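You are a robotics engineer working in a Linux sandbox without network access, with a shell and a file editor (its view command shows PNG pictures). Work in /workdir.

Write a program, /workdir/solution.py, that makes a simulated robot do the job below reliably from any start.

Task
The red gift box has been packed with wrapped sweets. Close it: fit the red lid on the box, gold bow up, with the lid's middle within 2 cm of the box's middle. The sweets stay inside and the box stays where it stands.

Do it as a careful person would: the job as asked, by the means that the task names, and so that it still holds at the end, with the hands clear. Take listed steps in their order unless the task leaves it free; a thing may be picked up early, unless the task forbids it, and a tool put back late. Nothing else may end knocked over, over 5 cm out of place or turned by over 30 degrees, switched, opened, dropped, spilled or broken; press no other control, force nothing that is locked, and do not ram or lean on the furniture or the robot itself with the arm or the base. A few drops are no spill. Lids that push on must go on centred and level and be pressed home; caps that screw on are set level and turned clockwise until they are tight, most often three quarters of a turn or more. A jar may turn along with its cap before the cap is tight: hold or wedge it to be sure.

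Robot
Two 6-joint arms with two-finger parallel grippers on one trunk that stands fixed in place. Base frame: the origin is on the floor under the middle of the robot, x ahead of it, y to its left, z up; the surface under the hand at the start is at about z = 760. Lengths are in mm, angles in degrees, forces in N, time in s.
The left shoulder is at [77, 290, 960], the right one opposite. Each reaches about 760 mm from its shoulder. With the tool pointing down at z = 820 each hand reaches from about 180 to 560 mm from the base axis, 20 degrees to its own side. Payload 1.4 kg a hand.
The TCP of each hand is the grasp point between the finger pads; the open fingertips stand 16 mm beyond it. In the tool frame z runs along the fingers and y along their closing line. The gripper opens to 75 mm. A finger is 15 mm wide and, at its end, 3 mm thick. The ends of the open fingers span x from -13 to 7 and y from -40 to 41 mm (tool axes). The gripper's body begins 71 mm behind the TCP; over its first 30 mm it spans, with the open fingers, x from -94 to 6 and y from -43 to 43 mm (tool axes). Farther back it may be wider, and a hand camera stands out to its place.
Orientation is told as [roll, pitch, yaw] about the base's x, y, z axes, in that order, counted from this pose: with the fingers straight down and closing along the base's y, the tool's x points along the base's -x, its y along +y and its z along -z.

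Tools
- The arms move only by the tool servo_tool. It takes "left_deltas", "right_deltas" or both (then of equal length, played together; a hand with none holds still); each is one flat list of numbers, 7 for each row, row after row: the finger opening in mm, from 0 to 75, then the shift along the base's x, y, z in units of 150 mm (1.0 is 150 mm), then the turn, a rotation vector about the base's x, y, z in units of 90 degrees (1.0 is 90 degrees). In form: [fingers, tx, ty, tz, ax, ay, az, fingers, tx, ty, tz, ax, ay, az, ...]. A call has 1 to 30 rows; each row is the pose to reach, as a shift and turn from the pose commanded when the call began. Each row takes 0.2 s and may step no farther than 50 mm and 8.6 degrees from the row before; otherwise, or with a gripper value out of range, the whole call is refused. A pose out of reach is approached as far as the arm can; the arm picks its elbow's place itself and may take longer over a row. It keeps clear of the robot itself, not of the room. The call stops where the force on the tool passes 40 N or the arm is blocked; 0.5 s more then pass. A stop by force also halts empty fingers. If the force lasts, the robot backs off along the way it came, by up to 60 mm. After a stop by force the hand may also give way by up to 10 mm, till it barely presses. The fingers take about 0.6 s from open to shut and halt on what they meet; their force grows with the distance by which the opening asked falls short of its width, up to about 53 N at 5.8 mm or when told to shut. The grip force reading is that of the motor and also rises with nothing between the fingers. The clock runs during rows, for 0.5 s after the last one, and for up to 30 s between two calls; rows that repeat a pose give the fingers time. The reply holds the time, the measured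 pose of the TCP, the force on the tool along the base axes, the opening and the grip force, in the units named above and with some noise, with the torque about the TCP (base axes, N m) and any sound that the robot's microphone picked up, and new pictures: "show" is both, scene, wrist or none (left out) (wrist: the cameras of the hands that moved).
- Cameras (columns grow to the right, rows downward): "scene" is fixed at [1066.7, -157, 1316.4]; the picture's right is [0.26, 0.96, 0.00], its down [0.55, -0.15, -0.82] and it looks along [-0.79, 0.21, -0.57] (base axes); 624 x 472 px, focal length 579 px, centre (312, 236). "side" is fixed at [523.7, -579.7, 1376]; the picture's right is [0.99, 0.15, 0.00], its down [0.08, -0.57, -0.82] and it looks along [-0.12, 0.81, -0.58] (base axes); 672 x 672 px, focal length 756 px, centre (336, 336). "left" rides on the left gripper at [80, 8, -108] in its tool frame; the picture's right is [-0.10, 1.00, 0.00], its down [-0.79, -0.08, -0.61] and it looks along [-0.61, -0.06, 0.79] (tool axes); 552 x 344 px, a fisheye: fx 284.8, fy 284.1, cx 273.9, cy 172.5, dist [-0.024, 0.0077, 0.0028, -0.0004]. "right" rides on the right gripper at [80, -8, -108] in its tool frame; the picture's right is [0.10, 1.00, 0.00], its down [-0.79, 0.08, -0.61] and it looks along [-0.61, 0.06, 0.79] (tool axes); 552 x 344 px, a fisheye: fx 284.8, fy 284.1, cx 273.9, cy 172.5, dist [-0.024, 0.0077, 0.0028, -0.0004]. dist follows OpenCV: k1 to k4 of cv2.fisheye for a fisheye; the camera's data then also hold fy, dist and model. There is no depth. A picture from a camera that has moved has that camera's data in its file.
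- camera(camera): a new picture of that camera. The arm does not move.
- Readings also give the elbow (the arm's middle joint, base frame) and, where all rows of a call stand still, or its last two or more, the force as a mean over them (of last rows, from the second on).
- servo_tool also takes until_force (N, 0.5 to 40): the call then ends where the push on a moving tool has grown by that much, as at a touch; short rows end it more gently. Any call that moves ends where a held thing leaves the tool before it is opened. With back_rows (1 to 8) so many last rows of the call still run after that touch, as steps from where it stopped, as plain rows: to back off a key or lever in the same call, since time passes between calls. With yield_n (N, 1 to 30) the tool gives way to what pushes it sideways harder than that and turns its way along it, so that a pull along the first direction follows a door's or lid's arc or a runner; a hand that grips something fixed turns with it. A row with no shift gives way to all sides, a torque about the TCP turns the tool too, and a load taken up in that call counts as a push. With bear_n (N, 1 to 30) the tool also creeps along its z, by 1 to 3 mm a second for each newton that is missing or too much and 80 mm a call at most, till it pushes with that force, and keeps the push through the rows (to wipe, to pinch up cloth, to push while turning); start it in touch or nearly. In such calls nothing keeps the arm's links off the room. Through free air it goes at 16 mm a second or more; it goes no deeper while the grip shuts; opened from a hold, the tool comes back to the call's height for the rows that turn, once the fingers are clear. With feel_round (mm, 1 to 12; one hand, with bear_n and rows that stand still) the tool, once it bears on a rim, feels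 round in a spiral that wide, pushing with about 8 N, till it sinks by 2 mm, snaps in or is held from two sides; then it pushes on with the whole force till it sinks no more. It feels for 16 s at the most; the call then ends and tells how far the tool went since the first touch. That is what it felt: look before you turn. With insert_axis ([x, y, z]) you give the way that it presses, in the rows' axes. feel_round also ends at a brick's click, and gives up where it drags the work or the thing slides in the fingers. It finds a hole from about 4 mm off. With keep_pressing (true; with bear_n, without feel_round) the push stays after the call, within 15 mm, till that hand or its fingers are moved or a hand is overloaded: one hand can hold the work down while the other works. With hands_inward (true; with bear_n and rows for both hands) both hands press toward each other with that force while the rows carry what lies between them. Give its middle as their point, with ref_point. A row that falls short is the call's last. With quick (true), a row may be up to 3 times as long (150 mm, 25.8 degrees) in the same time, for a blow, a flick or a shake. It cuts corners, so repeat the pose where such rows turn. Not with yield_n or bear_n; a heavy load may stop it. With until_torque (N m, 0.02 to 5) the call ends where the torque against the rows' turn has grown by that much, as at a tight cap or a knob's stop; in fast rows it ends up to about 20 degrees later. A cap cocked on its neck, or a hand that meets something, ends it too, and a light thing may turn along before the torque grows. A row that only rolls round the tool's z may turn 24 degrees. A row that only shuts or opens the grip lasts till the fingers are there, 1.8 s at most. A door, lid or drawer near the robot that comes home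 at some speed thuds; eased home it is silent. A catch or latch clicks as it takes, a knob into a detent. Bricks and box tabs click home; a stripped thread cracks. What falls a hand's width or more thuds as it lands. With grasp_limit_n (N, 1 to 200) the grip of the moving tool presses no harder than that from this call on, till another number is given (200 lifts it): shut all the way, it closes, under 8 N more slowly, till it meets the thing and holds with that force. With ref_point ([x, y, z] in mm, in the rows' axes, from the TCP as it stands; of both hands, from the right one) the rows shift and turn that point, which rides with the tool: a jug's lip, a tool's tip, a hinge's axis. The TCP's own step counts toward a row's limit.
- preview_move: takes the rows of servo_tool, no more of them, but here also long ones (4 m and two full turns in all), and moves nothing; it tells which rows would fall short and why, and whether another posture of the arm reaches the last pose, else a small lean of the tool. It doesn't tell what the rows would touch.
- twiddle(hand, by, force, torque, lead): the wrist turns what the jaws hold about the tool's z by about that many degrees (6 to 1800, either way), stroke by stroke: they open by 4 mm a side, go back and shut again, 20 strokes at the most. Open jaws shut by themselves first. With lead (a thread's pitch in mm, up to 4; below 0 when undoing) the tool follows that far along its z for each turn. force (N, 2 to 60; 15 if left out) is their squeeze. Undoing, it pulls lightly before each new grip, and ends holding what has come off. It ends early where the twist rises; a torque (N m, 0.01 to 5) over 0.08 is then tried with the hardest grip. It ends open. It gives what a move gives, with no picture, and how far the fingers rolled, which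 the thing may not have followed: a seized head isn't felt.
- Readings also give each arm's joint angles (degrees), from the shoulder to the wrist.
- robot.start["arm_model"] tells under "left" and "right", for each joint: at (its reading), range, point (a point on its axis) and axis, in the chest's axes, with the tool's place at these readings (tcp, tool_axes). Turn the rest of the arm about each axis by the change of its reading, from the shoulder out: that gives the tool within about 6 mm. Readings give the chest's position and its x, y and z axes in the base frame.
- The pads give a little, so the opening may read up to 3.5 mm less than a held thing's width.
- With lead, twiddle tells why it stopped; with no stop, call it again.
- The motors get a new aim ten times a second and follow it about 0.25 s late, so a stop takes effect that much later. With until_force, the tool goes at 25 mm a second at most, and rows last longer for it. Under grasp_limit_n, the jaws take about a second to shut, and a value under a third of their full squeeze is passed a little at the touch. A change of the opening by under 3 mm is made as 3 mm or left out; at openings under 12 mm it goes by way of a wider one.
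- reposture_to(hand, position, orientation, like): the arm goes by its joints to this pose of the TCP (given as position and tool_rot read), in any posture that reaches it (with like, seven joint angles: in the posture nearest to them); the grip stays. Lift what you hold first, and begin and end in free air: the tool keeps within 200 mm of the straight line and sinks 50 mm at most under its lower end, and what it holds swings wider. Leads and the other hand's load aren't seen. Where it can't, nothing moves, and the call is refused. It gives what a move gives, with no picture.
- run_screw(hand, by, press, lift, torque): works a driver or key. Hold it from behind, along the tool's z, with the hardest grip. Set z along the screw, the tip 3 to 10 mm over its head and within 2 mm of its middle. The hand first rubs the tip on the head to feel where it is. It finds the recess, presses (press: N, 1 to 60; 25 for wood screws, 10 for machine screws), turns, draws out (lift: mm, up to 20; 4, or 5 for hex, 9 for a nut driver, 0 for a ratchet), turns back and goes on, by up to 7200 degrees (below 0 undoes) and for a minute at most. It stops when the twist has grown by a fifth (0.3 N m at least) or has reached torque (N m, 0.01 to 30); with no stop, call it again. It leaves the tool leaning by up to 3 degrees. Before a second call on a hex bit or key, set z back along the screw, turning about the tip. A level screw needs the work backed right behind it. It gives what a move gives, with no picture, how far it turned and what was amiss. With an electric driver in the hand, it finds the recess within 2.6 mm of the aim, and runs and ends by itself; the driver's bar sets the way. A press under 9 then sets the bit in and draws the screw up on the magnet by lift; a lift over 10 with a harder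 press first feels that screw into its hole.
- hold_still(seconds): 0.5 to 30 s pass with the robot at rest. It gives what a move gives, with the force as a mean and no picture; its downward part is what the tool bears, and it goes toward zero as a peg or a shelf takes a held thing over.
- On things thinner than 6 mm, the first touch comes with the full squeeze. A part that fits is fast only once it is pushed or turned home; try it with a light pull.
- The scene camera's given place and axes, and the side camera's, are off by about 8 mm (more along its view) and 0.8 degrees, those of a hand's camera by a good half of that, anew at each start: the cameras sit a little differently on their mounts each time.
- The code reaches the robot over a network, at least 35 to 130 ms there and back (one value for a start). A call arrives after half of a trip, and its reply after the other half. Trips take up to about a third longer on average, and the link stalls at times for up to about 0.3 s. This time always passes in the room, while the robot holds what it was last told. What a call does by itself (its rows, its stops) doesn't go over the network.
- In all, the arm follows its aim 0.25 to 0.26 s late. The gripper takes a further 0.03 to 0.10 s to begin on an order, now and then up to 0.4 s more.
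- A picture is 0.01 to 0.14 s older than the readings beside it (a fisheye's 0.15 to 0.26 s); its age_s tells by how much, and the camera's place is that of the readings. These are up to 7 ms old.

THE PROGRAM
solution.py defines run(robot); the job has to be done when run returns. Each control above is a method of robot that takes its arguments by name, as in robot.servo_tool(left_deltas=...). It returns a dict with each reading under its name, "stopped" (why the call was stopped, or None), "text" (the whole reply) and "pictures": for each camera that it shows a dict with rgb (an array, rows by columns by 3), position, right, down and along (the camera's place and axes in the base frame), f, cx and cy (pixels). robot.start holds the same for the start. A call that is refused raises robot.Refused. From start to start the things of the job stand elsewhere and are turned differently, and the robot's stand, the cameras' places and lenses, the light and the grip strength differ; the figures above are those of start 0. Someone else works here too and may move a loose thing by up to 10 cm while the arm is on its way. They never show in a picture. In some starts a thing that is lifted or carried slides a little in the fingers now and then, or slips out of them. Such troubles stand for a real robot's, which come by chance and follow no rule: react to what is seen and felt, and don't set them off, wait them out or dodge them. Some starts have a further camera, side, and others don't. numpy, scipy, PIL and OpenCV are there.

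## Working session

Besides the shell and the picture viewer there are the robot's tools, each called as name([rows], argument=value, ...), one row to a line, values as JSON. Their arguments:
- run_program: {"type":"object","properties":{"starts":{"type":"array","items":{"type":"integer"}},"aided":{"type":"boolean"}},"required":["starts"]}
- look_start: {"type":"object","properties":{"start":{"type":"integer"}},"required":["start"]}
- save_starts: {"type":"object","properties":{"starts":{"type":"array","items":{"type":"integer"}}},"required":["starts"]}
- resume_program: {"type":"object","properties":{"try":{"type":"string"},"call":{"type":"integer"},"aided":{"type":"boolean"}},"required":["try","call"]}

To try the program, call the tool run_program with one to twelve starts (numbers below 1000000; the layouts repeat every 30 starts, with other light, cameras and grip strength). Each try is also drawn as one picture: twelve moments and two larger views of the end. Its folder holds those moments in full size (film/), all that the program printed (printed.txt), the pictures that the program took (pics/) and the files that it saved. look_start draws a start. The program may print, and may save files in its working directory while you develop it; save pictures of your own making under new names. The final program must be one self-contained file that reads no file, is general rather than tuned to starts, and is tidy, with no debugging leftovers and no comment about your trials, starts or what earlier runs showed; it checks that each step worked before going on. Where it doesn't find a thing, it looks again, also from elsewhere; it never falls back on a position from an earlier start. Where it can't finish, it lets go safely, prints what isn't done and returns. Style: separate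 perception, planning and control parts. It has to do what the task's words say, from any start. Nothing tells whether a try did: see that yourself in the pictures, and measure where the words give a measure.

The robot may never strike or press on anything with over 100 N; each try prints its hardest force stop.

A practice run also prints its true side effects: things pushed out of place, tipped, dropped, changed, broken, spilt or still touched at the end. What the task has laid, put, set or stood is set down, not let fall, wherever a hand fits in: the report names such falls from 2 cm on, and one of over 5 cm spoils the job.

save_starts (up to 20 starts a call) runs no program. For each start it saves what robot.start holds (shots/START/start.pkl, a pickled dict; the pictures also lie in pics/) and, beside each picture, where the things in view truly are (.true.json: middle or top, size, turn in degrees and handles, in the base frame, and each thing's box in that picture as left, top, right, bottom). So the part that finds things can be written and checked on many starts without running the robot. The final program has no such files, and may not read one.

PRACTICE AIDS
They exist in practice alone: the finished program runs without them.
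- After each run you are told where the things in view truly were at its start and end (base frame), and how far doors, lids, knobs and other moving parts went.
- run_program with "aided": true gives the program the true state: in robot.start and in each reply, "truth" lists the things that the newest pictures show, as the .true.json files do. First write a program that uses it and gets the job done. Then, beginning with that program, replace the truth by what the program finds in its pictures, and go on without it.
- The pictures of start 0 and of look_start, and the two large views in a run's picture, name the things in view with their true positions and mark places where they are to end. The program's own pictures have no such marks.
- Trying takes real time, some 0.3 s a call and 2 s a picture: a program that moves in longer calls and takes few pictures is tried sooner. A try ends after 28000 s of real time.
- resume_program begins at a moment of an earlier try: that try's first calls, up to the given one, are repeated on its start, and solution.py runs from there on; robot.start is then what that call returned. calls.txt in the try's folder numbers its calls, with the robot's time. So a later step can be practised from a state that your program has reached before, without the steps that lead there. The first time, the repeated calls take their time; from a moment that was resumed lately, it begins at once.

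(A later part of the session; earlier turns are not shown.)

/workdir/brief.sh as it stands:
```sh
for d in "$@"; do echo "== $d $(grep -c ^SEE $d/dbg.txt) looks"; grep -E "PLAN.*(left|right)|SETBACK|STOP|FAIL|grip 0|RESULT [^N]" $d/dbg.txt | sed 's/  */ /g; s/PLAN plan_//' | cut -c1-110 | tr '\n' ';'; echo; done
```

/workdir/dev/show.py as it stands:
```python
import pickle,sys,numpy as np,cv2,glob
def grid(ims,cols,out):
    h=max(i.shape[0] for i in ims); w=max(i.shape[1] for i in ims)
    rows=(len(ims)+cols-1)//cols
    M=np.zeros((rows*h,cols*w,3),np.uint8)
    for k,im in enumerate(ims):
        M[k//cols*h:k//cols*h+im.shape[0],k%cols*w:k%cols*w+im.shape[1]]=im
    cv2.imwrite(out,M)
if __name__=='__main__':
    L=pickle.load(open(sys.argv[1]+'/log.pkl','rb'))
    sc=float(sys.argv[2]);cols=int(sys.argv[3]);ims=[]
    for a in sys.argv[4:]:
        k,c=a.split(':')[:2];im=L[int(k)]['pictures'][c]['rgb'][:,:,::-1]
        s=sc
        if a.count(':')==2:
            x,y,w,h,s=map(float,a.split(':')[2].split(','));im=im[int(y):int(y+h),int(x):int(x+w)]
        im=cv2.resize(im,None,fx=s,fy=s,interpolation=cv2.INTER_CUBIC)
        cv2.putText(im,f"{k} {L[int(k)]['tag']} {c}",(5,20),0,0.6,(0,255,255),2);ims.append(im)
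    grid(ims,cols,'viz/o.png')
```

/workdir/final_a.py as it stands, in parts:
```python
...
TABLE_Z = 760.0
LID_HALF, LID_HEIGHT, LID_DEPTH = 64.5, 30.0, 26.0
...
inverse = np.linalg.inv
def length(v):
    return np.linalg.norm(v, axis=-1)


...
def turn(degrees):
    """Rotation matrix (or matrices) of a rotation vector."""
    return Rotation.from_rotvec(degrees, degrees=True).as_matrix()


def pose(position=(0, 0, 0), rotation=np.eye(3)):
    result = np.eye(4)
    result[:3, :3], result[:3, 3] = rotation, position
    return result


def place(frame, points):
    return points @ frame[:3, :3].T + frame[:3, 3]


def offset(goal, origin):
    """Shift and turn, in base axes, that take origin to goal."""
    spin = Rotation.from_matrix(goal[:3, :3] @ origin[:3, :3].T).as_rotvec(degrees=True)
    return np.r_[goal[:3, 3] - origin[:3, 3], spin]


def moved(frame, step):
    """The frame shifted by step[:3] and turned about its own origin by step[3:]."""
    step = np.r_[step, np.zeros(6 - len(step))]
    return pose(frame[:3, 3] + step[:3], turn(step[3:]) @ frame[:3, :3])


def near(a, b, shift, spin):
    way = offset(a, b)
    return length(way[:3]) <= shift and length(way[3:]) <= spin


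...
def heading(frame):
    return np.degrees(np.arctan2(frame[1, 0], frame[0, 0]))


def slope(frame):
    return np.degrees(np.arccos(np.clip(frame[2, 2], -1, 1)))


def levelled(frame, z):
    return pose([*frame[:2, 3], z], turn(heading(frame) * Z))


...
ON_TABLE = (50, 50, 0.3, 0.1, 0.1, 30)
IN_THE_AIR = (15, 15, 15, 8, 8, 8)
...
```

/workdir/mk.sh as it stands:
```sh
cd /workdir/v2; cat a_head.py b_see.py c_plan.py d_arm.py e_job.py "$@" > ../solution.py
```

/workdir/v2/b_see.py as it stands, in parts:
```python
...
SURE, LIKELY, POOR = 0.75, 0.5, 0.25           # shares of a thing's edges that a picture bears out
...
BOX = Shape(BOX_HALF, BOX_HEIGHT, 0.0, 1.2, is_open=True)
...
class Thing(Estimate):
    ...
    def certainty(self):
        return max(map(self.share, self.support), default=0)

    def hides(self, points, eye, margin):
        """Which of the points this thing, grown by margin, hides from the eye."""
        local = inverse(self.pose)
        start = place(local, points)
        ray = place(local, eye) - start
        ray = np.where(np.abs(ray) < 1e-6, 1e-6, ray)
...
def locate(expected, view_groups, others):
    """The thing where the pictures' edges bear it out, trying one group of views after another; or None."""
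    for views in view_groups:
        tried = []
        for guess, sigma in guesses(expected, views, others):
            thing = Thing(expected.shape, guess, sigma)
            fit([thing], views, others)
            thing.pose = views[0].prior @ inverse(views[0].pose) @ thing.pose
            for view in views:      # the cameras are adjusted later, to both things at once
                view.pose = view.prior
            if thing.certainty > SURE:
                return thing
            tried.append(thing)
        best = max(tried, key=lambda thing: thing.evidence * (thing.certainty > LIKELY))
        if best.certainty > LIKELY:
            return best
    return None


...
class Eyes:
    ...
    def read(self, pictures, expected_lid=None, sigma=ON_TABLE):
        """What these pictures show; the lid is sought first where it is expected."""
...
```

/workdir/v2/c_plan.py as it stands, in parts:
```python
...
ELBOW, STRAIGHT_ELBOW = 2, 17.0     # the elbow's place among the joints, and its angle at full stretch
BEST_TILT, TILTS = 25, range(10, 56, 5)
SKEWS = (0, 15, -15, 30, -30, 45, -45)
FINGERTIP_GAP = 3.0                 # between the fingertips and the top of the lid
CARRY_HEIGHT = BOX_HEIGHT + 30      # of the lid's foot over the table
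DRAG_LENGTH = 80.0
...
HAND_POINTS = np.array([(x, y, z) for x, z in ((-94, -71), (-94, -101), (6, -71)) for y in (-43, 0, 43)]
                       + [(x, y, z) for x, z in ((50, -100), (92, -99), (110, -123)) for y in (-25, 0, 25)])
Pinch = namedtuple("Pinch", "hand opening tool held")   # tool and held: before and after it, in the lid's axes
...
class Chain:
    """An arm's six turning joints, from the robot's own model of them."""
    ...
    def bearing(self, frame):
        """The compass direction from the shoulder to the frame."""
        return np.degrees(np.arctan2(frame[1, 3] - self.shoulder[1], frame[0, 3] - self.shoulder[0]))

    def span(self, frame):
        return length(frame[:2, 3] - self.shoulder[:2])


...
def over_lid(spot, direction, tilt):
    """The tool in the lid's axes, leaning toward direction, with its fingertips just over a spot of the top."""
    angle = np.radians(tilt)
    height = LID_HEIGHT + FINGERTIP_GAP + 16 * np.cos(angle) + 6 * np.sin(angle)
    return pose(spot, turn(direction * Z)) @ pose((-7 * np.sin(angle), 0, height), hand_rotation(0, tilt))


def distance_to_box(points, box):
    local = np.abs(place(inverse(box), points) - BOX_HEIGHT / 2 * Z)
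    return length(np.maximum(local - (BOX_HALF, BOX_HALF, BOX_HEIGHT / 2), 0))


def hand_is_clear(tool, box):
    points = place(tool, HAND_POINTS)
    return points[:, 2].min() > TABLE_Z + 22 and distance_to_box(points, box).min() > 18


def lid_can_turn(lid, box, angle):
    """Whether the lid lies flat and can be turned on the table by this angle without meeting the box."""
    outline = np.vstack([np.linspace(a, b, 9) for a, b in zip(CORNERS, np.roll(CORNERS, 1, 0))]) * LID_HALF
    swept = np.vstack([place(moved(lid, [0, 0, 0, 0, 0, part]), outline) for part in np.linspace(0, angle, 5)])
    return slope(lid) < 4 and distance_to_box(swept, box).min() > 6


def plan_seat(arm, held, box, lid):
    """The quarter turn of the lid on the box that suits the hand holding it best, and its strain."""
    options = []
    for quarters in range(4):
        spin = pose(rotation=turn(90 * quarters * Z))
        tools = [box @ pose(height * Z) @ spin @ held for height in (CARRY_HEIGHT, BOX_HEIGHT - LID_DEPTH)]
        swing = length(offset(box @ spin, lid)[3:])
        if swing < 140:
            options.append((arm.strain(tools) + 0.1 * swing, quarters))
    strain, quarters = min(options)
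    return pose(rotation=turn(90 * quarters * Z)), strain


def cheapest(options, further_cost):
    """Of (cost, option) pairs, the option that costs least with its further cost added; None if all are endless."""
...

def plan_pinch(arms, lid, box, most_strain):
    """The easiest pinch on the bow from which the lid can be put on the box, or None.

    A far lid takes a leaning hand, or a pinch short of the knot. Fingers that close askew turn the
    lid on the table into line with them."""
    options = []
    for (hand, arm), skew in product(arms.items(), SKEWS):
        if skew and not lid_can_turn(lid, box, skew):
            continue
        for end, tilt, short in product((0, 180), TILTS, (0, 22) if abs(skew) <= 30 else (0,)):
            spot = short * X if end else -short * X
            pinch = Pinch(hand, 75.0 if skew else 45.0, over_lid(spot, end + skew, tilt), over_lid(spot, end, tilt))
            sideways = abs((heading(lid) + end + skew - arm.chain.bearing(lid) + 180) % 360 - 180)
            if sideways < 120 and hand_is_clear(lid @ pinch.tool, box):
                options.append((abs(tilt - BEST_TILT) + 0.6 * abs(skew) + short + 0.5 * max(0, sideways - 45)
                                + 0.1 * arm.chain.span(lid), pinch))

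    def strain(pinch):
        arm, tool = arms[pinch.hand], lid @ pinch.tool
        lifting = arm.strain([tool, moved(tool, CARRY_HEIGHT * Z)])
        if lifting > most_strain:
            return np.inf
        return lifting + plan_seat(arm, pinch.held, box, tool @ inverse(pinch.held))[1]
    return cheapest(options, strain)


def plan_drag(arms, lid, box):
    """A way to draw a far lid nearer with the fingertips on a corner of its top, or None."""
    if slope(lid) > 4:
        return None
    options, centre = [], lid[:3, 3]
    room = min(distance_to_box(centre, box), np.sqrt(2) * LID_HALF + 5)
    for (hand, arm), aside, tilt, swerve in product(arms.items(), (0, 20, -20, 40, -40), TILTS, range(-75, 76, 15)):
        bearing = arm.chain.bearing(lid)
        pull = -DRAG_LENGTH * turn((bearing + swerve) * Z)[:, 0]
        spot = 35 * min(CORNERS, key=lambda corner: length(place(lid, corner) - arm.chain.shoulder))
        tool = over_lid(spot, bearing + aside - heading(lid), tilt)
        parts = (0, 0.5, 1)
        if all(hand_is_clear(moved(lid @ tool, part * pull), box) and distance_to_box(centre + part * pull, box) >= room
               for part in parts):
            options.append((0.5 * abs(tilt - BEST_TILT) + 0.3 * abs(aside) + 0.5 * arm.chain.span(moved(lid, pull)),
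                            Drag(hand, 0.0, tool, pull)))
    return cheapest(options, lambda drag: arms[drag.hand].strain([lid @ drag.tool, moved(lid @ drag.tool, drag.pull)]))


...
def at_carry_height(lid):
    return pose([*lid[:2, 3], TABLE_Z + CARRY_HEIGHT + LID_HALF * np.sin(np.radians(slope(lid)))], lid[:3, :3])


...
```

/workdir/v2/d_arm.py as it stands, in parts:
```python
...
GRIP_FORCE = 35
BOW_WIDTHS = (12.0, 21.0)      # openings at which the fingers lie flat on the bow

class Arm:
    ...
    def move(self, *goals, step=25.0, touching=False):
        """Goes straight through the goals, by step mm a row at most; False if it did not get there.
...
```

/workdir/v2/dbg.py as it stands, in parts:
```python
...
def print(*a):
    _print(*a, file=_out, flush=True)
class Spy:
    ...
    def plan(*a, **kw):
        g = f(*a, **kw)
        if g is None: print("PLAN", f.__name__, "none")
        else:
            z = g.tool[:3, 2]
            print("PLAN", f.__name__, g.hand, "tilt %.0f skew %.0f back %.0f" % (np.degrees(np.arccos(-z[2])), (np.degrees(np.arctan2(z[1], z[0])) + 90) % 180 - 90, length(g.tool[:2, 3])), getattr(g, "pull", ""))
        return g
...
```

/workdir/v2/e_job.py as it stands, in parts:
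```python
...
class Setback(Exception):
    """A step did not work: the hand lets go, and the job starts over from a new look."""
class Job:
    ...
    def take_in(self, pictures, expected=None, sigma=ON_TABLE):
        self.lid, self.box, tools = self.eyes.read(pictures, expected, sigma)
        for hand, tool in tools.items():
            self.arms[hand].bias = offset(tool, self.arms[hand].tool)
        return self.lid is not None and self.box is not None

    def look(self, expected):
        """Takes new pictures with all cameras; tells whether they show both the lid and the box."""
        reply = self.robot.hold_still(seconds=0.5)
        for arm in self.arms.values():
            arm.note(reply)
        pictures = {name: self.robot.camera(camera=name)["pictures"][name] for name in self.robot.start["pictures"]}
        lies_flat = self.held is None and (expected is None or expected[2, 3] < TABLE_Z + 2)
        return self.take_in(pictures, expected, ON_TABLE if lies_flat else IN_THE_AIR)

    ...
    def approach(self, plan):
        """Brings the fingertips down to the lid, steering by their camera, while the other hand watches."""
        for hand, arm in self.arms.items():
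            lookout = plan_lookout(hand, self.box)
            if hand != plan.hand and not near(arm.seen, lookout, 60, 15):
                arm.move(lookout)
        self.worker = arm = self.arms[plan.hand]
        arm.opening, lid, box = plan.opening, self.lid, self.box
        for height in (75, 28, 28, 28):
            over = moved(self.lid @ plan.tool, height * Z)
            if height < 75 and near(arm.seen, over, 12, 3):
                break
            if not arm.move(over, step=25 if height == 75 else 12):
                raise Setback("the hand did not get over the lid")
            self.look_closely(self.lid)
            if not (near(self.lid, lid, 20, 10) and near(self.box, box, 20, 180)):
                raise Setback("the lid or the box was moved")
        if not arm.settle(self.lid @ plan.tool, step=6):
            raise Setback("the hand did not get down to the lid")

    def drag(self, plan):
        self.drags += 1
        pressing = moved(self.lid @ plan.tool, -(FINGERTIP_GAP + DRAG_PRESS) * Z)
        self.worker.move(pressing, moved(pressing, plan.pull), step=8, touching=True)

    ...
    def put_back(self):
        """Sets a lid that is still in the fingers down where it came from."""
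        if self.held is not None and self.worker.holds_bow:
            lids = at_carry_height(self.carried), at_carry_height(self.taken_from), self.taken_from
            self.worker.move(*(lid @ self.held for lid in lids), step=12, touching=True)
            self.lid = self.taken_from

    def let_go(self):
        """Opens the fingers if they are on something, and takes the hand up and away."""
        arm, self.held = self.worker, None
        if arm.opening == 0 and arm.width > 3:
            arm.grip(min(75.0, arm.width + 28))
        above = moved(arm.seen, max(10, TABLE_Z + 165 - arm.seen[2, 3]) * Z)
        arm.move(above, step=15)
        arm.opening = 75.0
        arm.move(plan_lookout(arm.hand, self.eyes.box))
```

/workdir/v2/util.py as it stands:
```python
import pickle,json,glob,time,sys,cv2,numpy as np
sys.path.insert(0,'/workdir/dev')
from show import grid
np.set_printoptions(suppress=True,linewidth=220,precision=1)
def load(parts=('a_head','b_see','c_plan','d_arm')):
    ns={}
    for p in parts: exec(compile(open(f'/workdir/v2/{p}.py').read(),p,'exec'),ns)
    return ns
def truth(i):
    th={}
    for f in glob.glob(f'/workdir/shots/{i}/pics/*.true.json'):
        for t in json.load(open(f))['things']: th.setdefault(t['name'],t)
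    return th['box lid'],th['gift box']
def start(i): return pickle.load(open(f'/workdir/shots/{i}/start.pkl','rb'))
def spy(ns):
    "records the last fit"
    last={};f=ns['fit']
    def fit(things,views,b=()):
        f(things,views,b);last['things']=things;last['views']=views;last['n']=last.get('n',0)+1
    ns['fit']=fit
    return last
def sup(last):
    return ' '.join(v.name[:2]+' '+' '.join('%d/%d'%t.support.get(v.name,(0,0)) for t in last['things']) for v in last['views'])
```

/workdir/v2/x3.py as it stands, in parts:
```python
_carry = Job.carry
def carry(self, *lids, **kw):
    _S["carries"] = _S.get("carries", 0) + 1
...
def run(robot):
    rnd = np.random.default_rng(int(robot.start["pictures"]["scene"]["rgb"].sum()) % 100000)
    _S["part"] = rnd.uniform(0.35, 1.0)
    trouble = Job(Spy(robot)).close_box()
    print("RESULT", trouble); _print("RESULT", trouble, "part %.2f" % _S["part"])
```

```bash
cd /workdir && cp -r v2 v2_a && python3 - <<'EOF'
import re
def sub(f,a,b):
    s=open(f).read(); assert s.count(a)==1,(f,a,s.count(a)); open(f,'w').write(s.replace(a,b))
f='v2/b_see.py'
sub(f,'''        return max(map(self.share, self.support), default=0)
''','''        return max(map(self.share, self.support), default=0)

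    @property
    def is_beyond_doubt(self):
        """Whether one camera is sure of it and, where there is a second, that one agrees."""
        return self.certainty > SURE and min(sorted(map(self.share, self.support))[-2:]) > LIKELY
''')
sub(f,'''            if thing.certainty > SURE:
                return thing''','''            if thing.is_beyond_doubt:
                return thing''')
f='v2/c_plan.py'
sub(f,'''SKEWS = (0, 15, -15, 30, -30, 45, -45)
''','''SKEWS, ROLLS = (0, 15, -15, 30, -30, 45, -45), (0, 10, -10, 20, -20)
''')
s=open(f).read()
a=s.index('def plan_pinch'); b=s.index('def plan_drag')
s=s[:a]+'''def make_pinch(hand, end, tilt, short, skew, roll):
    """A pinch from one end of the bow, short of its knot; skew and roll are turns off square to the bow."""
    spot, opening = (short if end else -short) * X, 75.0 if abs(skew) > 30 or skew and not roll else 45.0
    root = pose(LID_HEIGHT * Z)
    rolled = root @ pose(opening / 2 * abs(np.sin(np.radians(roll))) * Z, turn(roll * X)) @ inverse(root)
    return Pinch(hand, opening, rolled @ over_lid(spot, end + skew, tilt), over_lid(spot, end, tilt))


def plan_pinch(arms, lid, box, most_strain):
    """The easiest pinch on the bow from which the lid can be put on the box, or None.

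    A far lid takes a leaning hand, or a pinch short of the knot. Fingers that close askew turn the
    lid into line with them, and fingers that close more level than a leaning lid raise its low side."""
    if lies_flat(lid):
        turns = [(skew, 0) for skew in SKEWS if not skew or lid_can_turn(lid, box, skew)]
    else:
        turns = [(skew, roll) for skew, roll in product(SKEWS, ROLLS)
                 if abs(skew) <= 30 and slope(lid @ pose(rotation=turn(roll * X))) <= slope(lid)]
    options = []
    for (hand, arm), end, tilt, short, (skew, roll) in product(arms.items(), (0, 180), TILTS, (0, 22), turns):
        pinch = make_pinch(hand, end, tilt, short, skew, roll)
        sideways = abs((heading(lid) + end + skew - arm.chain.bearing(lid) + 180) % 360 - 180)
        if sideways < 120 and (abs(skew) <= 30 or not short) and hand_is_clear(lid @ pinch.tool, box):
            options.append((abs(tilt - BEST_TILT) + (0.6 if lies_flat(lid) else 1.5) * abs(skew) + abs(roll) + short
                            + 0.5 * max(0, sideways - 45) + 0.1 * arm.chain.span(lid), pinch))

    def strain(pinch):
        arm, tool = arms[pinch.hand], lid @ pinch.tool
        lifted = at_carry_height(tool @ inverse(pinch.held))
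        lifting = arm.strain([tool, backed_off(lid, pinch.tool, STANDOFF), lifted @ pinch.held])
        return lifting + plan_seat(arm, pinch.held, box, lifted)[1] if lifting < most_strain else np.inf
    return cheapest(options, strain)


'''+s[b:]
s=s.replace('''    return slope(lid) < 4 and distance_to_box(swept, box).min() > 6''','''    return distance_to_box(swept, box).min() > 6''')
s=s.replace('''    """Whether the lid lies flat and can be turned on the table by this angle without meeting the box."""''','''    """Whether the lid can be turned on the table by this angle without meeting the box."""''')
s=s.replace('''    if slope(lid) > 4:
        return None''','''    if not lies_flat(lid):
        return None''')
s=s.replace('''def distance_to_box(''','''def backed_off(lid, tool, distance):
    """Where a tool given in the lid's axes is, drawn back square to the lid's top."""
    return lid @ pose(distance * Z) @ tool


def lies_flat(lid):
    return slope(lid) < 4 and lid[2, 3] < TABLE_Z + 5


def distance_to_box(''')
s=s.replace('''    return pose([*lid[:2, 3], TABLE_Z + CARRY_HEIGHT + LID_HALF * np.sin(np.radians(slope(lid)))], lid[:3, :3])''','''    return levelled(lid, TABLE_Z + CARRY_HEIGHT)''')
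s=s.replace('''CARRY_HEIGHT = BOX''','''STANDOFF = 28.0                     # from which the hand takes its last look before it comes down
CARRY_HEIGHT = BOX''')
open(f,'w').write(s)
EOF
cat > v2/t3.py <<'EOF'
from util import *
ns=load(('a_head','b_see','c_plan'));globals().update(ns)
class A:
    def __init__(s,st,h): s.chain=Chain(st,h)
    def strain(s,g): return s.chain.strain(g)
st=start(0);arms={h:A(st,h) for h in('left','right')}
def d(g):
    z=g.held[:3,2];w=offset(g.tool,g.held)
    return '%s t%.0f s%.0f r%.0f b%.0f'%(g.hand[0],np.degrees(np.arccos(-z[2])),w[5],w[3],length(g.held[:2,3]))
def one(i):
    rng=np.random.default_rng(i)
    B=pose([rng.choice([390,440,490]),rng.choice([-50,0,50]),760],turn(-90*Z))
    a=rng.choice([0,0,0,90,rng.uniform(-20,60)])+rng.normal()*5; away=turn(a*Z)[:,0]
    R=turn(rng.uniform(24,33)*np.cross(Z,away))@turn(rng.uniform(0,180)*Z)
    h=LID_HALF*np.abs(R[2,:2]).sum()
    L=pose(B[:3,3]+away*rng.uniform(85,115)+np.cross(Z,away)*rng.uniform(-10,50)*(a<30)+h*Z,R)
    t0=time.process_time()
    g=plan_pinch(arms,L,B,15); e=''
    if g is None: g=plan_pinch(arms,L,B,np.inf); e='HARD '
    return '%d %s a%.0f h%.0f: %s %.1fs'%(i,L[:2,3].round(),a,(heading(L)+90)%180-90,e+d(g) if g else 'NONE',time.process_time()-t0)
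import multiprocessing as mp
with mp.Pool() as p: print('\n'.join(p.map(one,range(int(sys.argv[1]),int(sys.argv[2])))))
EOF
nproc; cd v2 && OMP_NUM_THREADS=1 python3 t3.py 0 40
```

```text
2
0 [593.  35.] a1 h-18: NONE 4.4s
1 [551.   2.] a-7 h77: r t55 s-0 r-20 b6 1.0s
2 [577. -76.] a-12 h-53: r t50 s30 r-20 b5 3.0s
3 [589. -55.] a-3 h79: r t50 s-15 r-20 b5 1.9s
4 [589.  95.] a24 h72: HARD l t55 s-30 r-20 b6 7.9s
5 [587.  46.] a2 h71: r t55 s-15 r-20 b28 3.7s
6 [545.  10.] a7 h63: r t55 s-15 r-20 b6 2.4s
7 [578.  33.] a-4 h-25: l t55 s0 r0 b28 1.2s
8 [588. -41.] a-2 h73: r t55 s-30 r-20 b6 3.3s
9 [548. 101.] a3 h-18: l t55 s0 r0 b6 0.3s
10 [488. 156.] a91 h22: l t25 s0 r0 b3 0.1s
11 [477. -56.] a-3 h-14: r t45 s0 r0 b5 0.1s
12 [545. -46.] a4 h45: r t55 s0 r0 b6 0.3s
13 [593.  41.] a0 h-11: l t55 s-15 r-0 b28 0.8s
14 [503.  55.] a-15 h-84: l t55 s-0 r-20 b6 0.9s
15 [597.  52.] a-5 h30: l t55 s-30 r-20 b6 2.8s
16 [430. 111.] a95 h4: l t25 s0 r0 b3 0.1s
17 [590.  66.] a-6 h71: r t55 s-30 r-20 b28 4.2s
18 [579.  55.] a32 h-75: l t55 s-0 r-20 b6 1.0s
19 [549.  16.] a-3 h-54: l t55 s0 r-10 b6 0.8s
20 [558.  25.] a18 h12: l t55 s-15 r0 b6 0.5s
21 [487.  61.] a8 h-5: l t45 s0 r0 b5 0.2s
22 [605.  26.] a-7 h-2: NONE 2.2s
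23 [480.  35.] a-12 h-29: l t50 s0 r0 b5 0.3s
24 [442.  61.] a89 h-76: l t25 s0 r0 b3 0.1s
25 [560. -36.] a-11 h37: r t50 s0 r0 b5 0.3s
26 [593.  14.] a8 h-81: l t55 s30 r-20 b6 3.7s
27 [475.  51.] a-0 h-43: l t45 s0 r0 b5 0.3s
28 [514. 133.] a48 h60: l t30 s-15 r-10 b3 0.7s
29 [587. -39.] a-1 h4: r t55 s15 r-0 b28 0.9s
30 [485. -55.] a-1 h-27: l t55 s0 r0 b6 0.7s
31 [526.  43.] a-5 h9: l t55 s0 r-10 b6 0.9s
32 [602. -13.] a3 h-6: NONE 2.3s
33 [577.  67.] a26 h69: l t55 s-30 r-20 b6 3.9s
34 [499.  -1.] a2 h-42: l t50 s0 r0 b5 0.3s
35 [467.  76.] a20 h-2: l t30 s0 r0 b3 0.1s
36 [542. -10.] a-1 h-88: r t55 s-15 r-20 b6 2.2s
37 [505.  50.] a3 h82: r t55 s-0 r-20 b6 1.1s
38 [500.  21.] a1 h8: l t55 s-15 r0 b6 0.5s
39 [497.  89.] a86 h-34: l t25 s0 r0 b3 0.1s
```

```bash
cd /workdir && python3 - <<'EOF'
def sub(f,a,b):
    s=open(f).read(); assert s.count(a)==1,(f,a,s.count(a)); open(f,'w').write(s.replace(a,b))
f='v2/c_plan.py'
sub(f,'range(10, 56, 5)','range(10, 66, 5)')
EOF
cd v2 && OMP_NUM_THREADS=1 python3 t3.py 0 100 | awk '/NONE|HARD/{print} /s-?30/{s30++} /r-?20/{r20++} /t6[05]/{t6++} END{print s30,r20,t6,NR}'; python3 - <<'EOF'
import sys; sys.path.insert(0,'/workdir/v2')
from util import *
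ns=load(('a_head','b_see','c_plan'));globals().update(ns)
for t in (50,55,60,65,70):
    T=over_lid(np.zeros(3),0,t); print(t, place(T,HAND_POINTS)[:,2].min())
EOF
```

```text
32 [602. -13.] a3 h-6: HARD l t65 s-30 r0 b28 3.1s
6 20 51 100
50 41.0407530057199
55 27.535312046740255
60 12.433358006418416
65 -2.5120714698543836
70 -17.1872326394665
```

```bash
cd /workdir && python3 - <<'EOF'
def sub(f,a,b):
    s=open(f).read(); assert s.count(a)==1,(f,a,s.count(a)); open(f,'w').write(s.replace(a,b))
f='v2/c_plan.py'
sub(f,'''            options.append((arm.strain(tools) + 0.1 * swing, quarters))''','''            options.append((arm.strain(tools) + 0.1 * swing if hand_is_clear(tools[1], box) else np.inf, quarters))''')
f='v2/d_arm.py'
sub(f,'''BOW_WIDTHS = (12.0, 21.0)      # openings at which the fingers lie flat on the bow''','''EMPTY_WIDTH, BOW_WIDTH = 3.0, 12.0     # the most that empty fingers read when shut, and the least with the bow''')
sub(f,'''    @property
    def holds_bow(self):
        return self.opening == 0 and BOW_WIDTHS[0] < self.width < BOW_WIDTHS[1]
''','''    @property
    def holds_something(self):
        return self.opening == 0 and self.width > EMPTY_WIDTH

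    @property
    def holds_bow(self):
        return self.opening == 0 and self.width > BOW_WIDTH
''')
f='v2/e_job.py'
sub(f,'''        lies_flat = self.held is None and (expected is None or expected[2, 3] < TABLE_Z + 2)
        return self.take_in(pictures, expected, ON_TABLE if lies_flat else IN_THE_AIR)''','''        on_table = self.held is None and (expected is None or lies_flat(expected))
        return self.take_in(pictures, expected, ON_TABLE if on_table else IN_THE_AIR)''')
sub(f,'''        for height in (75, 28, 28, 28):
            over = moved(self.lid @ plan.tool, height * Z)
            if height < 75 and near(arm.seen, over, 12, 3):
                break
            if not arm.move(over, step=25 if height == 75 else 12):
                raise Setback("the hand did not get over the lid")
''','''        for rise in (50, 0, 0, 0):
            over = moved(backed_off(self.lid, plan.tool, STANDOFF), rise * Z)
            if not rise and near(arm.seen, over, 12, 3):
                break
            if not (arm.move(over, step=25 if rise else 12) or rise):
                raise Setback("the hand did not get over the lid")
''')
sub(f,'''        if self.held is not None and self.worker.holds_bow:''','''        if self.held is not None and self.worker.holds_something:''')
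sub(f,'''        if arm.opening == 0 and arm.width > 3:''','''        if arm.holds_something:''')
EOF
sed -i 's/rnd.uniform(0.35, 1.0)/rnd.uniform(0.25, 0.6)/' v2/x3.py; sh mk.sh dbg.py x3.py; python3 v2/t1.py 0 6 | cut -c1-200
```

```text
0 [ 0. -0.] 0.2 [0. 1.] -0.3 sc 113/117 143/156 ri 19/99 126/156 le 106/115 118/159 si 124/124 92/118 [[2, -3, 2, -2, 1, -4], [2, 2, -1, 1, -2, -2]] 10 2.7s
1 [-1.  2.] -0.3 [-0.  3.] 0.1 sc 126/126 143/146 ri 44/100 126/155 le 101/110 124/156 si 124/126 106/118 [[2, -4, 2, -2, 2, 4], [0, 6, -1, 2, 0, 0]] 10 2.7s
2 [-6. -0.] 0.2 [-6. -0.] 0.0 sc 121/123 141/164 ri 60/120 107/146 le 51/114 99/164 si 108/108 156/164 [[-5, -2, 1, -1, -1, -1], [-7, 6, 0, -1, 4, 2]] 10 2.7s
3 [ 1. -5.] -0.1 [ 1. -5.] -0.1 sc 127/128 137/146 ri 3/116 121/164 le 116/119 98/164 si 122/126 88/118 [[-1, 2, 1, -1, -4, 1], [1, -2, 0, 2, 1, -2]] 10 2.6s
4 [2. 0.] -0.3 [2. 0.] 0.0 sc 117/118 140/146 ri 69/117 127/146 le 66/123 101/164 si 125/126 146/164 [[0, 6, -1, 1, -1, -1], [2, -2, 0, -1, -2, 1]] 10 2.6s
5 [-2. -0.] 0.3 [-2.  0.] -0.0 sc 119/120 140/146 ri 19/99 121/151 le 103/112 125/158 si 120/120 107/118 [[-2, 3, 0, -1, -3, 2], [-2, -1, 1, -3, -1, 0]] 10 2.5s
```

```bash
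cd /workdir && python3 - <<'EOF'
import sys; sys.path.insert(0,'/workdir/v2')
from util import *
ns=load(('a_head','b_see','c_plan'));globals().update(ns)
c=Chain(start(2),'left');print(c.low,c.high)
M=pickle.load(open('runs/016_start62/moves.pkl','rb'))
for i,m in enumerate(M):
    if 18<i<30: print(i,m['hand'][0],m['ok'],m['goal'],m['aim']-m['after'],m['after'])
EOF
```

```text
[-148.  -88.   17.  -88.    2. -118.] [173. 118. 175.  88. 178. 118.]
19 l True [ 35.7  47.9  52.7  48.9  67.3 -45.3] [ 0.1  1.1 -0.7  0.4 -0.1  0. ] [ 35.8  49.   53.4  49.3  67.1 -45.2]
20 l True [ 14.4   4.1 110.6  50.1  63.7 -69.6] [-0.2 -0.9  0.6  0.1 -0.4 -0.1] [ 14.6   4.6 111.8  50.6  63.7 -69.4]
21 l True [ 25.1  56.3  47.3  57.2  37.2 -31.3] [ 0.2  0.9 -0.4 -0.  -0.7  0.4] [ 25.6  56.9  47.2  57.4  37.5 -31.1]
22 l True [ 25.9  55.7  60.8  40.9  36.3 -28.8] [ 0.3 -0.8  1.5 -1.1 -0.1  0.4] [ 25.9  55.8  60.4  44.5  35.8 -28.9]
23 l True [ 26.6  59.5  53.3  47.   35.8 -31.8] [ 0.4  0.7  0.1 -0.3  0.  -0.2] [ 26.6  59.8  52.8  47.3  35.7 -31.7]
24 l False [ 27.4  70.7  31.2  63.5  35.  -39.6] [ 0.4  2.8 -4.6  2.6  0.2 -0.6] [ 27.4  70.7  31.2  63.5  35.  -39.6]
25 l False [ 27.5  72.2  26.3  70.9  35.  -40. ] [0. 0. 0. 0. 0. 0.] [ 27.5  72.2  26.3  70.9  35.  -40. ]
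26 l True [ 14.5   0.5 115.7  47.5  61.8 -68.7] [-0.2 -0.2  1.4  0.   0.3 -0.5] [ 14.6  -0.1 115.6  50.   61.5 -68.7]
27 r True [ 14.9  58.3  46.1  76.9  29.5 -56.6] [ 0.2  0.3  0.4 -0.8 -0.8  0.6] [ 15.   58.7  45.2  78.1  29.9 -57. ]
28 r True [ 14.8  59.4  54.8  66.5  28.6 -56.7] [-0.1  0.5  0.9 -0.9 -0.7  0.3] [ 14.7  59.4  54.5  66.9  28.6 -56.5]
29 r True [ 14.6  61.6  57.2  61.8  28.8 -56.6] [-0.1  0.7  0.4 -0.5  0.1  0. ] [ 14.6  61.4  57.5  61.5  29.1 -56.8]
```

```bash
cd /workdir && python3 - <<'EOF'
def sub(f,a,b):
    s=open(f).read(); assert s.count(a)==1,(f,a,s.count(a)); open(f,'w').write(s.replace(a,b))
f='v2/c_plan.py'
sub(f,'''def backed_off(lid, tool, distance):
    """Where a tool given in the lid's axes is, drawn back square to the lid's top."""
    return lid @ pose(distance * Z) @ tool
''','''def plan_approach(lid, tool):
    """The way to a tool pose given in the lid's axes: well above the lid, just off its top, and there."""
    close = lid @ pose(28 * Z) @ tool
    return [moved(close, 45 * Z), close, lid @ tool]
''')
sub(f,'''STANDOFF = 28.0                     # from which the hand takes its last look before it comes down
''','')
sub(f,'''        arm, tool = arms[pinch.hand], lid @ pinch.tool
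        lifted = at_carry_height(tool @ inverse(pinch.held))
        lifting = arm.strain([tool, backed_off(lid, pinch.tool, STANDOFF), lifted @ pinch.held])
''','''        arm, lifted = arms[pinch.hand], at_carry_height(lid @ pinch.tool @ inverse(pinch.held))
        lifting = arm.strain(plan_approach(lid, pinch.tool) + [lifted @ pinch.held])
''')
sub(f,'''    return cheapest(options, lambda drag: arms[drag.hand].strain([lid @ drag.tool, moved(lid @ drag.tool, drag.pull)]))''',
'''    return cheapest(options, lambda drag: arms[drag.hand].strain(
        plan_approach(lid, drag.tool) + [moved(lid @ drag.tool, drag.pull)]))''')
f='v2/e_job.py'
sub(f,'''        for rise in (50, 0, 0, 0):
            over = moved(backed_off(self.lid, plan.tool, STANDOFF), rise * Z)
            if not rise and near(arm.seen, over, 12, 3):
                break
            if not (arm.move(over, step=25 if rise else 12) or rise):
''','''        for stage in (0, 1, 1, 1):
            over = plan_approach(self.lid, plan.tool)[stage]
            if stage and near(arm.seen, over, 12, 3):
                break
            if not arm.move(over, step=12 if stage else 25):
''')
EOF
cd v2; OMP_NUM_THREADS=1 python3 t3.py 0 100 | awk '/NONE|HARD/{print} /s-?30/{s30++} /r-?20/{r20++} /t6[05]/{t6++} END{print s30,r20,t6,NR}'; (OMP_NUM_THREADS=1 python3 t2.py 0 30 1 > /tmp/a.txt &  OMP_NUM_THREADS=1 python3 t2.py 0 30 0 > /tmp/b.txt; wait); grep -E "drag|STUCK" /tmp/a.txt /tmp/b.txt; cd ..; sh mk.sh dbg.py x3.py
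```

```text
0 [593.  35.] a1 h-18: HARD l t65 s-15 r0 b28 5.2s
22 [605.  26.] a-7 h-2: HARD l t65 s-30 r0 b28 2.8s
32 [602. -13.] a3 h-6: NONE 2.8s
9 24 59 100
/tmp/a.txt:1 drag l t50 s76 b52[-74.  30.], r t55 s0 b28 4.3s
/tmp/a.txt:3 drag l t50 s56 b55[-78.  19.], l t50 s15 b5 3.0s
/tmp/a.txt:9 drag l t55 s-87 b54[-76.  25.], drag l t40 s-87 b53[-67.  44.], l t45 s45 b5 8.7s
/tmp/a.txt:24 drag l t50 s-89 b54[-74.  31.], r t55 s15 b28 3.8s
/tmp/a.txt:29 STUCK [760. -16.] [440. -50.] False 8.1s
/tmp/b.txt:9 drag l t40 s89 b53[-31.  74.], l t50 s45 b5 2.9s
```

run_program(starts=[62,68,81,82,87], aided=true)

```text
start 62: the program ran to its end; ended at 112 s after 83 calls; force stops 0; side effects: none; picture: runs/017_start62/film.png
truly, at the start (base frame, mm): box lid middle [610.0, 17.0, 786.0], turned 100.0 degrees; gift box middle [390.0, -50.0, 791.0], turned -90.0 degrees; wrapped sweet middle [377.0, -65.0, 772.0], turned -90.0 degrees; wrapped sweet middle [351.0, -35.0, 772.0], turned -90.0 degrees; wrapped sweet middle [403.0, -35.0, 772.0], turned -90.0 degrees; wrapped sweet middle [429.0, -65.0, 772.0], turned -90.0 degrees; glue gun switch middle [656.0, -301.0, 782.0], turned to 12.0 degrees (shut -12.0, open 12.0); glitter bauble middle [699.0, -213.0, 775.0], turned 41.0 degrees; hot glue stick middle [697.0, -307.0, 834.0], turned 11.0 degrees
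truly, at the end (base frame, mm): box lid middle [390.0, -54.0, 822.0], turned 90.0 degrees; gift box middle [391.0, -53.0, 791.0], turned -90.0 degrees; glue gun switch middle [656.0, -301.0, 782.0], turned to 12.0 degrees (shut -12.0, open 12.0); hot glue stick middle [697.0, -307.0, 834.0], turned 11.0 degrees; glitter bauble middle [699.0, -213.0, 775.0], turned 41.0 degrees; glue gun trigger middle [714.0, -304.0, 788.0], turned to -0.0 degrees (shut 0.0, open 20.0); glue gun middle [708.0, -305.0, 800.0], turned 11.0 degrees; wooden star middle [722.0, -194.0, 765.0], turned -170.0 degrees; glue gun cord middle [646.0, -537.0, 766.0]; frosted craft berry middle [738.0, -139.0, 768.0], turned -104.0 degrees; glue gun stand middle [769.0, -293.0, 767.0], turned to -0.0 degrees (shut 55.0, open 0.0); frosted craft berry middle [759.0, -173.0, 768.0], turned -29.0 degrees; gold fir sprig middle [763.0, 19.0, 834.0], turned -138.0 degrees; glitter bauble middle [759.0, -128.0, 775.0], turned 173.0 degrees; wooden star middle [765.0, -154.0, 765.0], turned -158.0 degrees; frosted craft berry middle [791.0, -240.0, 768.0], turned 87.0 degrees
truly, parts that move: glue gun switch turns from -12 (shut) to 12 (open) degrees: 12 at the start, 12 to 12 on the way, 12 at the end; glue gun trigger turns from 0 (shut) to 20 (open) degrees: -0 at the start, -0 to -0 on the way, -0 at the end; glue gun stand turns from 55 (shut) to 0 (open) degrees: -0 at the start, -0 to -0 on the way, -0 at the end
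RESULT None part 0.26

start 68: the program ran to its end; ended at 92 s after 80 calls; force stops 0; side effects: none; picture: runs/017_start68/film.png
truly, at the start (base frame, mm): box lid middle [606.0, 59.0, 786.0], turned 63.0 degrees; gift box middle [440.0, -50.0, 791.0], turned -90.0 degrees; wrapped sweet middle [401.0, -35.0, 772.0], turned -90.0 degrees; wrapped sweet middle [427.0, -65.0, 772.0], turned -90.0 degrees; wrapped sweet middle [453.0, -35.0, 772.0], turned -90.0 degrees; wrapped sweet middle [479.0, -65.0, 772.0], turned -90.0 degrees; left table drawer middle [538.0, 340.0, 670.0], slid to 0.0 (shut 0.0, open 320.0)
truly, at the end (base frame, mm): box lid middle [443.0, -54.0, 822.0], turned 90.0 degrees; gift box middle [444.0, -54.0, 791.0], turned -90.0 degrees; glue gun switch middle [706.0, -301.0, 782.0], turned to 12.0 degrees (shut -12.0, open 12.0); hot glue stick middle [747.0, -307.0, 834.0], turned 11.0 degrees; glitter bauble middle [749.0, -213.0, 775.0], turned 41.0 degrees; glue gun trigger middle [764.0, -304.0, 788.0], turned to -0.0 degrees (shut 0.0, open 20.0); glue gun middle [758.0, -305.0, 800.0], turned 11.0 degrees; wooden star middle [772.0, -194.0, 765.0], turned -170.0 degrees; glue gun cord middle [696.0, -537.0, 766.0]; frosted craft berry middle [788.0, -139.0, 768.0], turned -104.0 degrees; glue gun stand middle [819.0, -293.0, 767.0], turned to -0.0 degrees (shut 55.0, open 0.0); gold fir sprig middle [813.0, 19.0, 834.0], turned -138.0 degrees; frosted craft berry middle [809.0, -173.0, 768.0], turned -29.0 degrees; glitter bauble middle [809.0, -128.0, 775.0], turned 173.0 degrees; wooden star middle [815.0, -154.0, 765.0], turned -158.0 degrees; frosted craft berry middle [841.0, -240.0, 768.0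], turned 87.0 degrees
truly, parts that move: left table drawer slides from 0 (shut) to 320 (open) mm: 0 at the start, 0 to 0 on the way, 0 at the end; right table drawer slides from 0 (shut) to 320 (open) mm: 0 at the start, 0 to 0 on the way, 0 at the end; glue gun trigger turns from 0 (shut) to 20 (open) degrees: -0 at the start, -0 to -0 on the way, -0 at the end; glue gun switch turns from -12 (shut) to 12 (open) degrees: 12 at the start, 12 to 12 on the way, 12 at the end; glue gun stand turns from 55 (shut) to 0 (open) degrees: -0 at the start, -0 to -0 on the way, -0 at the end
RESULT None part 0.27

start 81: the program ran to its end; ended at 98 s after 79 calls; force stops 0; side effects: none; picture: runs/017_start81/film.png
truly, at the start (base frame, mm): box lid middle [683.0, 144.0, 786.0], turned -42.0 degrees; gift box middle [490.0, 50.0, 791.0], turned -90.0 degrees; wrapped sweet middle [477.0, 35.0, 772.0], turned -90.0 degrees; wrapped sweet middle [451.0, 65.0, 772.0], turned -90.0 degrees; wrapped sweet middle [503.0, 65.0, 772.0], turned -90.0 degrees; wrapped sweet middle [529.0, 35.0, 772.0], turned -90.0 degrees
truly, at the end (base frame, mm): box lid middle [492.0, 48.0, 822.0], turned -90.0 degrees; gift box middle [491.0, 48.0, 791.0], turned -90.0 degrees; glue gun switch middle [756.0, -201.0, 782.0], turned to 12.0 degrees (shut -12.0, open 12.0); hot glue stick middle [797.0, -207.0, 834.0], turned 11.0 degrees; glitter bauble middle [799.0, -113.0, 775.0], turned 41.0 degrees; glue gun trigger middle [814.0, -204.0, 788.0], turned to -0.0 degrees (shut 0.0, open 20.0); glue gun middle [808.0, -205.0, 800.0], turned 11.0 degrees; wooden star middle [822.0, -94.0, 765.0], turned -170.0 degrees; glue gun cord middle [746.0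, -437.0, 766.0]; frosted craft berry middle [838.0, -39.0, 768.0], turned -104.0 degrees; glue gun stand middle [869.0, -193.0, 767.0], turned to -0.0 degrees (shut 55.0, open 0.0); gold fir sprig middle [863.0, 119.0, 834.0], turned -138.0 degrees; frosted craft berry middle [859.0, -73.0, 768.0], turned -29.0 degrees; glitter bauble middle [859.0, -28.0, 775.0], turned 173.0 degrees; wooden star middle [865.0, -54.0, 765.0], turned -158.0 degrees; frosted craft berry middle [891.0, -140.0, 768.0], turned 87.0 degrees
truly, parts that move: glue gun switch turns from -12 (shut) to 12 (open) degrees: 12 at the start, 12 to 12 on the way, 12 at the end; right table drawer slides from 0 (shut) to 320 (open) mm: 0 at the start, 0 to 0 on the way, 0 at the end; glue gun trigger turns from 0 (shut) to 20 (open) degrees: -0 at the start, -0 to -0 on the way, -0 at the end; glue gun stand turns from 55 (shut) to 0 (open) degrees: -0 at the start, -0 to -0 on the way, -0 at the end
RESULT None part 0.59

start 82: the program ran to its end; ended at 129 s after 92 calls; force stops 0; side effects: none; picture: runs/017_start82/film.png
truly, at the start (base frame, mm): box lid middle [681.0, 78.0, 786.0], turned -32.0 degrees; gift box middle [490.0, 0.0, 791.0], turned -90.0 degrees; wrapped sweet middle [451.0, 15.0, 772.0], turned -90.0 degrees; wrapped sweet middle [477.0, -15.0, 772.0], turned -90.0 degrees; wrapped sweet middle [503.0, 15.0, 772.0], turned -90.0 degrees; wrapped sweet middle [529.0, -15.0, 772.0], turned -90.0 degrees
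truly, at the end (base frame, mm): box lid middle [492.0, -5.0, 822.0], turned 0.0 degrees; gift box middle [492.0, -4.0, 791.0], turned -90.0 degrees; glue gun switch middle [756.0, -251.0, 782.0], turned to 12.0 degrees (shut -12.0, open 12.0); hot glue stick middle [797.0, -257.0, 834.0], turned 11.0 degrees; glitter bauble middle [799.0, -163.0, 775.0], turned 41.0 degrees; glue gun trigger middle [814.0, -254.0, 788.0], turned to -0.0 degrees (shut 0.0, open 20.0); glue gun middle [808.0, -255.0, 800.0], turned 11.0 degrees; wooden star middle [822.0, -144.0, 765.0], turned -170.0 degrees; glue gun cord middle [746.0, -487.0, 766.0]; frosted craft berry middle [838.0, -89.0, 768.0], turned -104.0 degrees; glue gun stand middle [869.0, -243.0, 767.0], turned to -0.0 degrees (shut 55.0, open 0.0); frosted craft berry middle [859.0, -123.0, 768.0], turned -29.0 degrees; glitter bauble middle [859.0, -78.0, 775.0], turned 173.0 degrees; wooden star middle [865.0, -104.0, 765.0], turned -158.0 degrees; frosted craft berry middle [891.0, -190.0, 768.0], turned 87.0 degrees; gold fir sprig middle [863.0, 69.0, 834.0], turned -138.0 degrees
truly, parts that move: glue gun switch turns from -12 (shut) to 12 (open) degrees: 12 at the start, 12 to 12 on the way, 12 at the end; right table drawer slides from 0 (shut) to 320 (open) mm: 0 at the start, 0 to 0 on the way, 0 at the end; glue gun trigger turns from 0 (shut) to 20 (open) degrees: -0 at the start, -0 to -0 on the way, -0 at the end; glue gun stand turns from 55 (shut) to 0 (open) degrees: -0 at the start, -0 to -0 on the way, -0 at the end
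RESULT None part 0.48

start 87: the program ran to its end; ended at 689 s after 422 calls; force stops 0; side effects: none; picture: runs/017_start87/film.png
truly, at the start (base frame, mm): box lid middle [685.0, 13.0, 786.0], turned 139.0 degrees; gift box middle [490.0, -50.0, 791.0], turned -90.0 degrees; wrapped sweet middle [451.0, -35.0, 772.0], turned -90.0 degrees; wrapped sweet middle [477.0, -65.0, 772.0], turned -90.0 degrees; wrapped sweet middle [503.0, -35.0, 772.0], turned -90.0 degrees; wrapped sweet middle [529.0, -65.0, 772.0], turned -90.0 degrees
truly, at the end (base frame, mm): box lid middle [684.0, 11.0, 786.0], turned 138.0 degrees; gift box middle [496.0, -63.0, 791.0], turned -94.0 degrees; wrapped sweet middle [483.0, -76.0, 772.0], turned -94.0 degrees; wrapped sweet middle [535.0, -80.0, 772.0], turned -94.0 degrees; wrapped sweet middle [459.0, -45.0, 772.0], turned -94.0 degrees; wrapped sweet middle [510.0, -48.0, 772.0], turned -94.0 degrees; glue gun switch middle [756.0, -301.0, 782.0], turned to 12.0 degrees (shut -12.0, open 12.0); hot glue stick middle [797.0, -307.0, 834.0], turned 11.0 degrees; glitter bauble middle [799.0, -213.0, 775.0], turned 41.0 degrees; glue gun trigger middle [814.0, -304.0, 788.0], turned to -0.0 degrees (shut 0.0, open 20.0); glue gun middle [808.0, -305.0, 800.0], turned 11.0 degrees; wooden star middle [822.0, -194.0, 765.0], turned -170.0 degrees; glue gun cord middle [746.0, -537.0, 766.0]; frosted craft berry middle [838.0, -139.0, 768.0], turned -104.0 degrees; gold fir sprig middle [863.0, 19.0, 834.0], turned -138.0 degrees; glue gun stand middle [869.0, -293.0, 767.0], turned to -0.0 degrees (shut 55.0, open 0.0)
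truly, parts that move: right table drawer slides from 0 (shut) to 320 (open) mm: 0 at the start, 0 to 0 on the way, 0 at the end; glue gun trigger turns from 0 (shut) to 20 (open) degrees: -0 at the start, -0 to -0 on the way, -0 at the end; glue gun switch turns from -12 (shut) to 12 (open) degrees: 12 at the start, 12 to 12 on the way, 12 at the end; glue gun stand turns from 55 (shut) to 0 (open) degrees: -0 at the start, -0 to -0 on the way, -0 at the end
RESULT the lid slipped out of the fingers part 0.46
```

```bash
cd /workdir && sh brief.sh runs/017_*; for d in runs/017_*; do grep -A7 DROP $d/dbg.txt | grep SEE | cut -c1-100; done
```

```text
== runs/017_start62 12 looks
pinch left tilt 45 skew 15 back 5 ; grip 0 17.0 32.3; grip 0 0.0 31.7;SETBACK the lid slipped out of the fingers;pinch left tilt 40 skew 0 back 4 ; grip 0 17.5 30.9;
== runs/017_start68 12 looks
pinch left tilt 55 skew 45 back 6 ; grip 0 16.9 29.9; grip 0 0.0 31.8;SETBACK the lid slipped out of the fingers;pinch left tilt 50 skew 0 back 5 ; grip 0 16.9 32.1;
== runs/017_start81 12 looks
pinch left tilt 50 skew 0 back 5 ; grip 0 16.8 34.3; grip 0 0.0 27.3;SETBACK the lid slipped out of the fingers;pinch left tilt 60 skew 0 back 6 ; grip 0 16.8 32.1;
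== runs/017_start82 14 looks
pinch left tilt 50 skew 0 back 5 ; grip 0 16.8 31.3; grip 0 0.0 13.9;SETBACK the lid slipped out of the fingers;pinch left tilt 55 skew 0 back 6 ; grip 0 16.5 31.4;
== runs/017_start87 60 looks
pinch left tilt 55 skew 0 back 28 ; grip 0 17.1 30.5; grip 0 0.5 0.0;SETBACK the lid slipped out of the fingers;pinch left tilt 62 skew 11 back 8 ; grip 0 18.2 29.2;SETBACK the lid slipped out of the fingers;pinch left tilt 65 skew 5 back 7 ; grip 0 17.6 30.8;SETBACK the lid or the box went out of sight;pinch left tilt 65 skew 5 back 7 ; grip 0 17.6 29.9;SETBACK the lid slipped out of the fingers;pinch left tilt 65 skew 5 back 7 ; grip 0 18.2 29.4;SETBACK the lid slipped out of the fingers;pinch left tilt 65 skew 5 back 7 ; grip 0 17.6 30.4;SETBACK the lid slipped out of the fingers;pinch left tilt 67 skew 9 back 8 ; grip 0 18.4 30.2;SETBACK the lid slipped out of the fingers;pinch left tilt 67 skew 9 back 8 ; grip 0 17.8 29.7;SETBACK the lid slipped out of the fingers;pinch left tilt 67 skew 9 back 8 ; grip 0 18.7 30.1;SETBACK the lid or the box went out of sight;pinch left tilt 72 skew 23 back 9 ; grip 0 17.5 30.7;SETBACK the hand did not reach the box;pinch left tilt 65 skew 5 back 7 ;SETBACK the lid or the box was moved;pinch left tilt 55 skew 15 back 28 ; grip 0 16.9 30.5;SETBACK the lid slipped out of the fingers;RESULT the lid slipped out of the fingers;
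SEE 4 box 386 -47 y0.2 lid-box 160.0 51.6 0.4 y13.1 t0.3 TRUE 160 51 0 y13 t0 | sc 126/126 126/146 r
SEE 4 box 443 -51 y-0.0 lid-box 124.5 77.8 -0.3 y6.0 t0.0 TRUE 125 78 0 y6 t0 | sc 107/111 118/142 r
SEE 4 box 491 47 y0.3 lid-box 79.7 37.5 31.7 y25.9 t29.8 TRUE 92 43 29 y26 t30 | sc 110/111 65/83 si
SEE 5 box 487 3 y-0.3 lid-box 92.1 42.9 38.3 y-20.6 t26.5 TRUE 103 47 36 y-21 t27 | sc 118/118 73/92
SEE 4 box 488 -50 y-0.0 lid-box 95.0 40.4 31.1 y24.1 t29.2 TRUE 108 47 28 y24 t29 | sc 103/109 55/77
```

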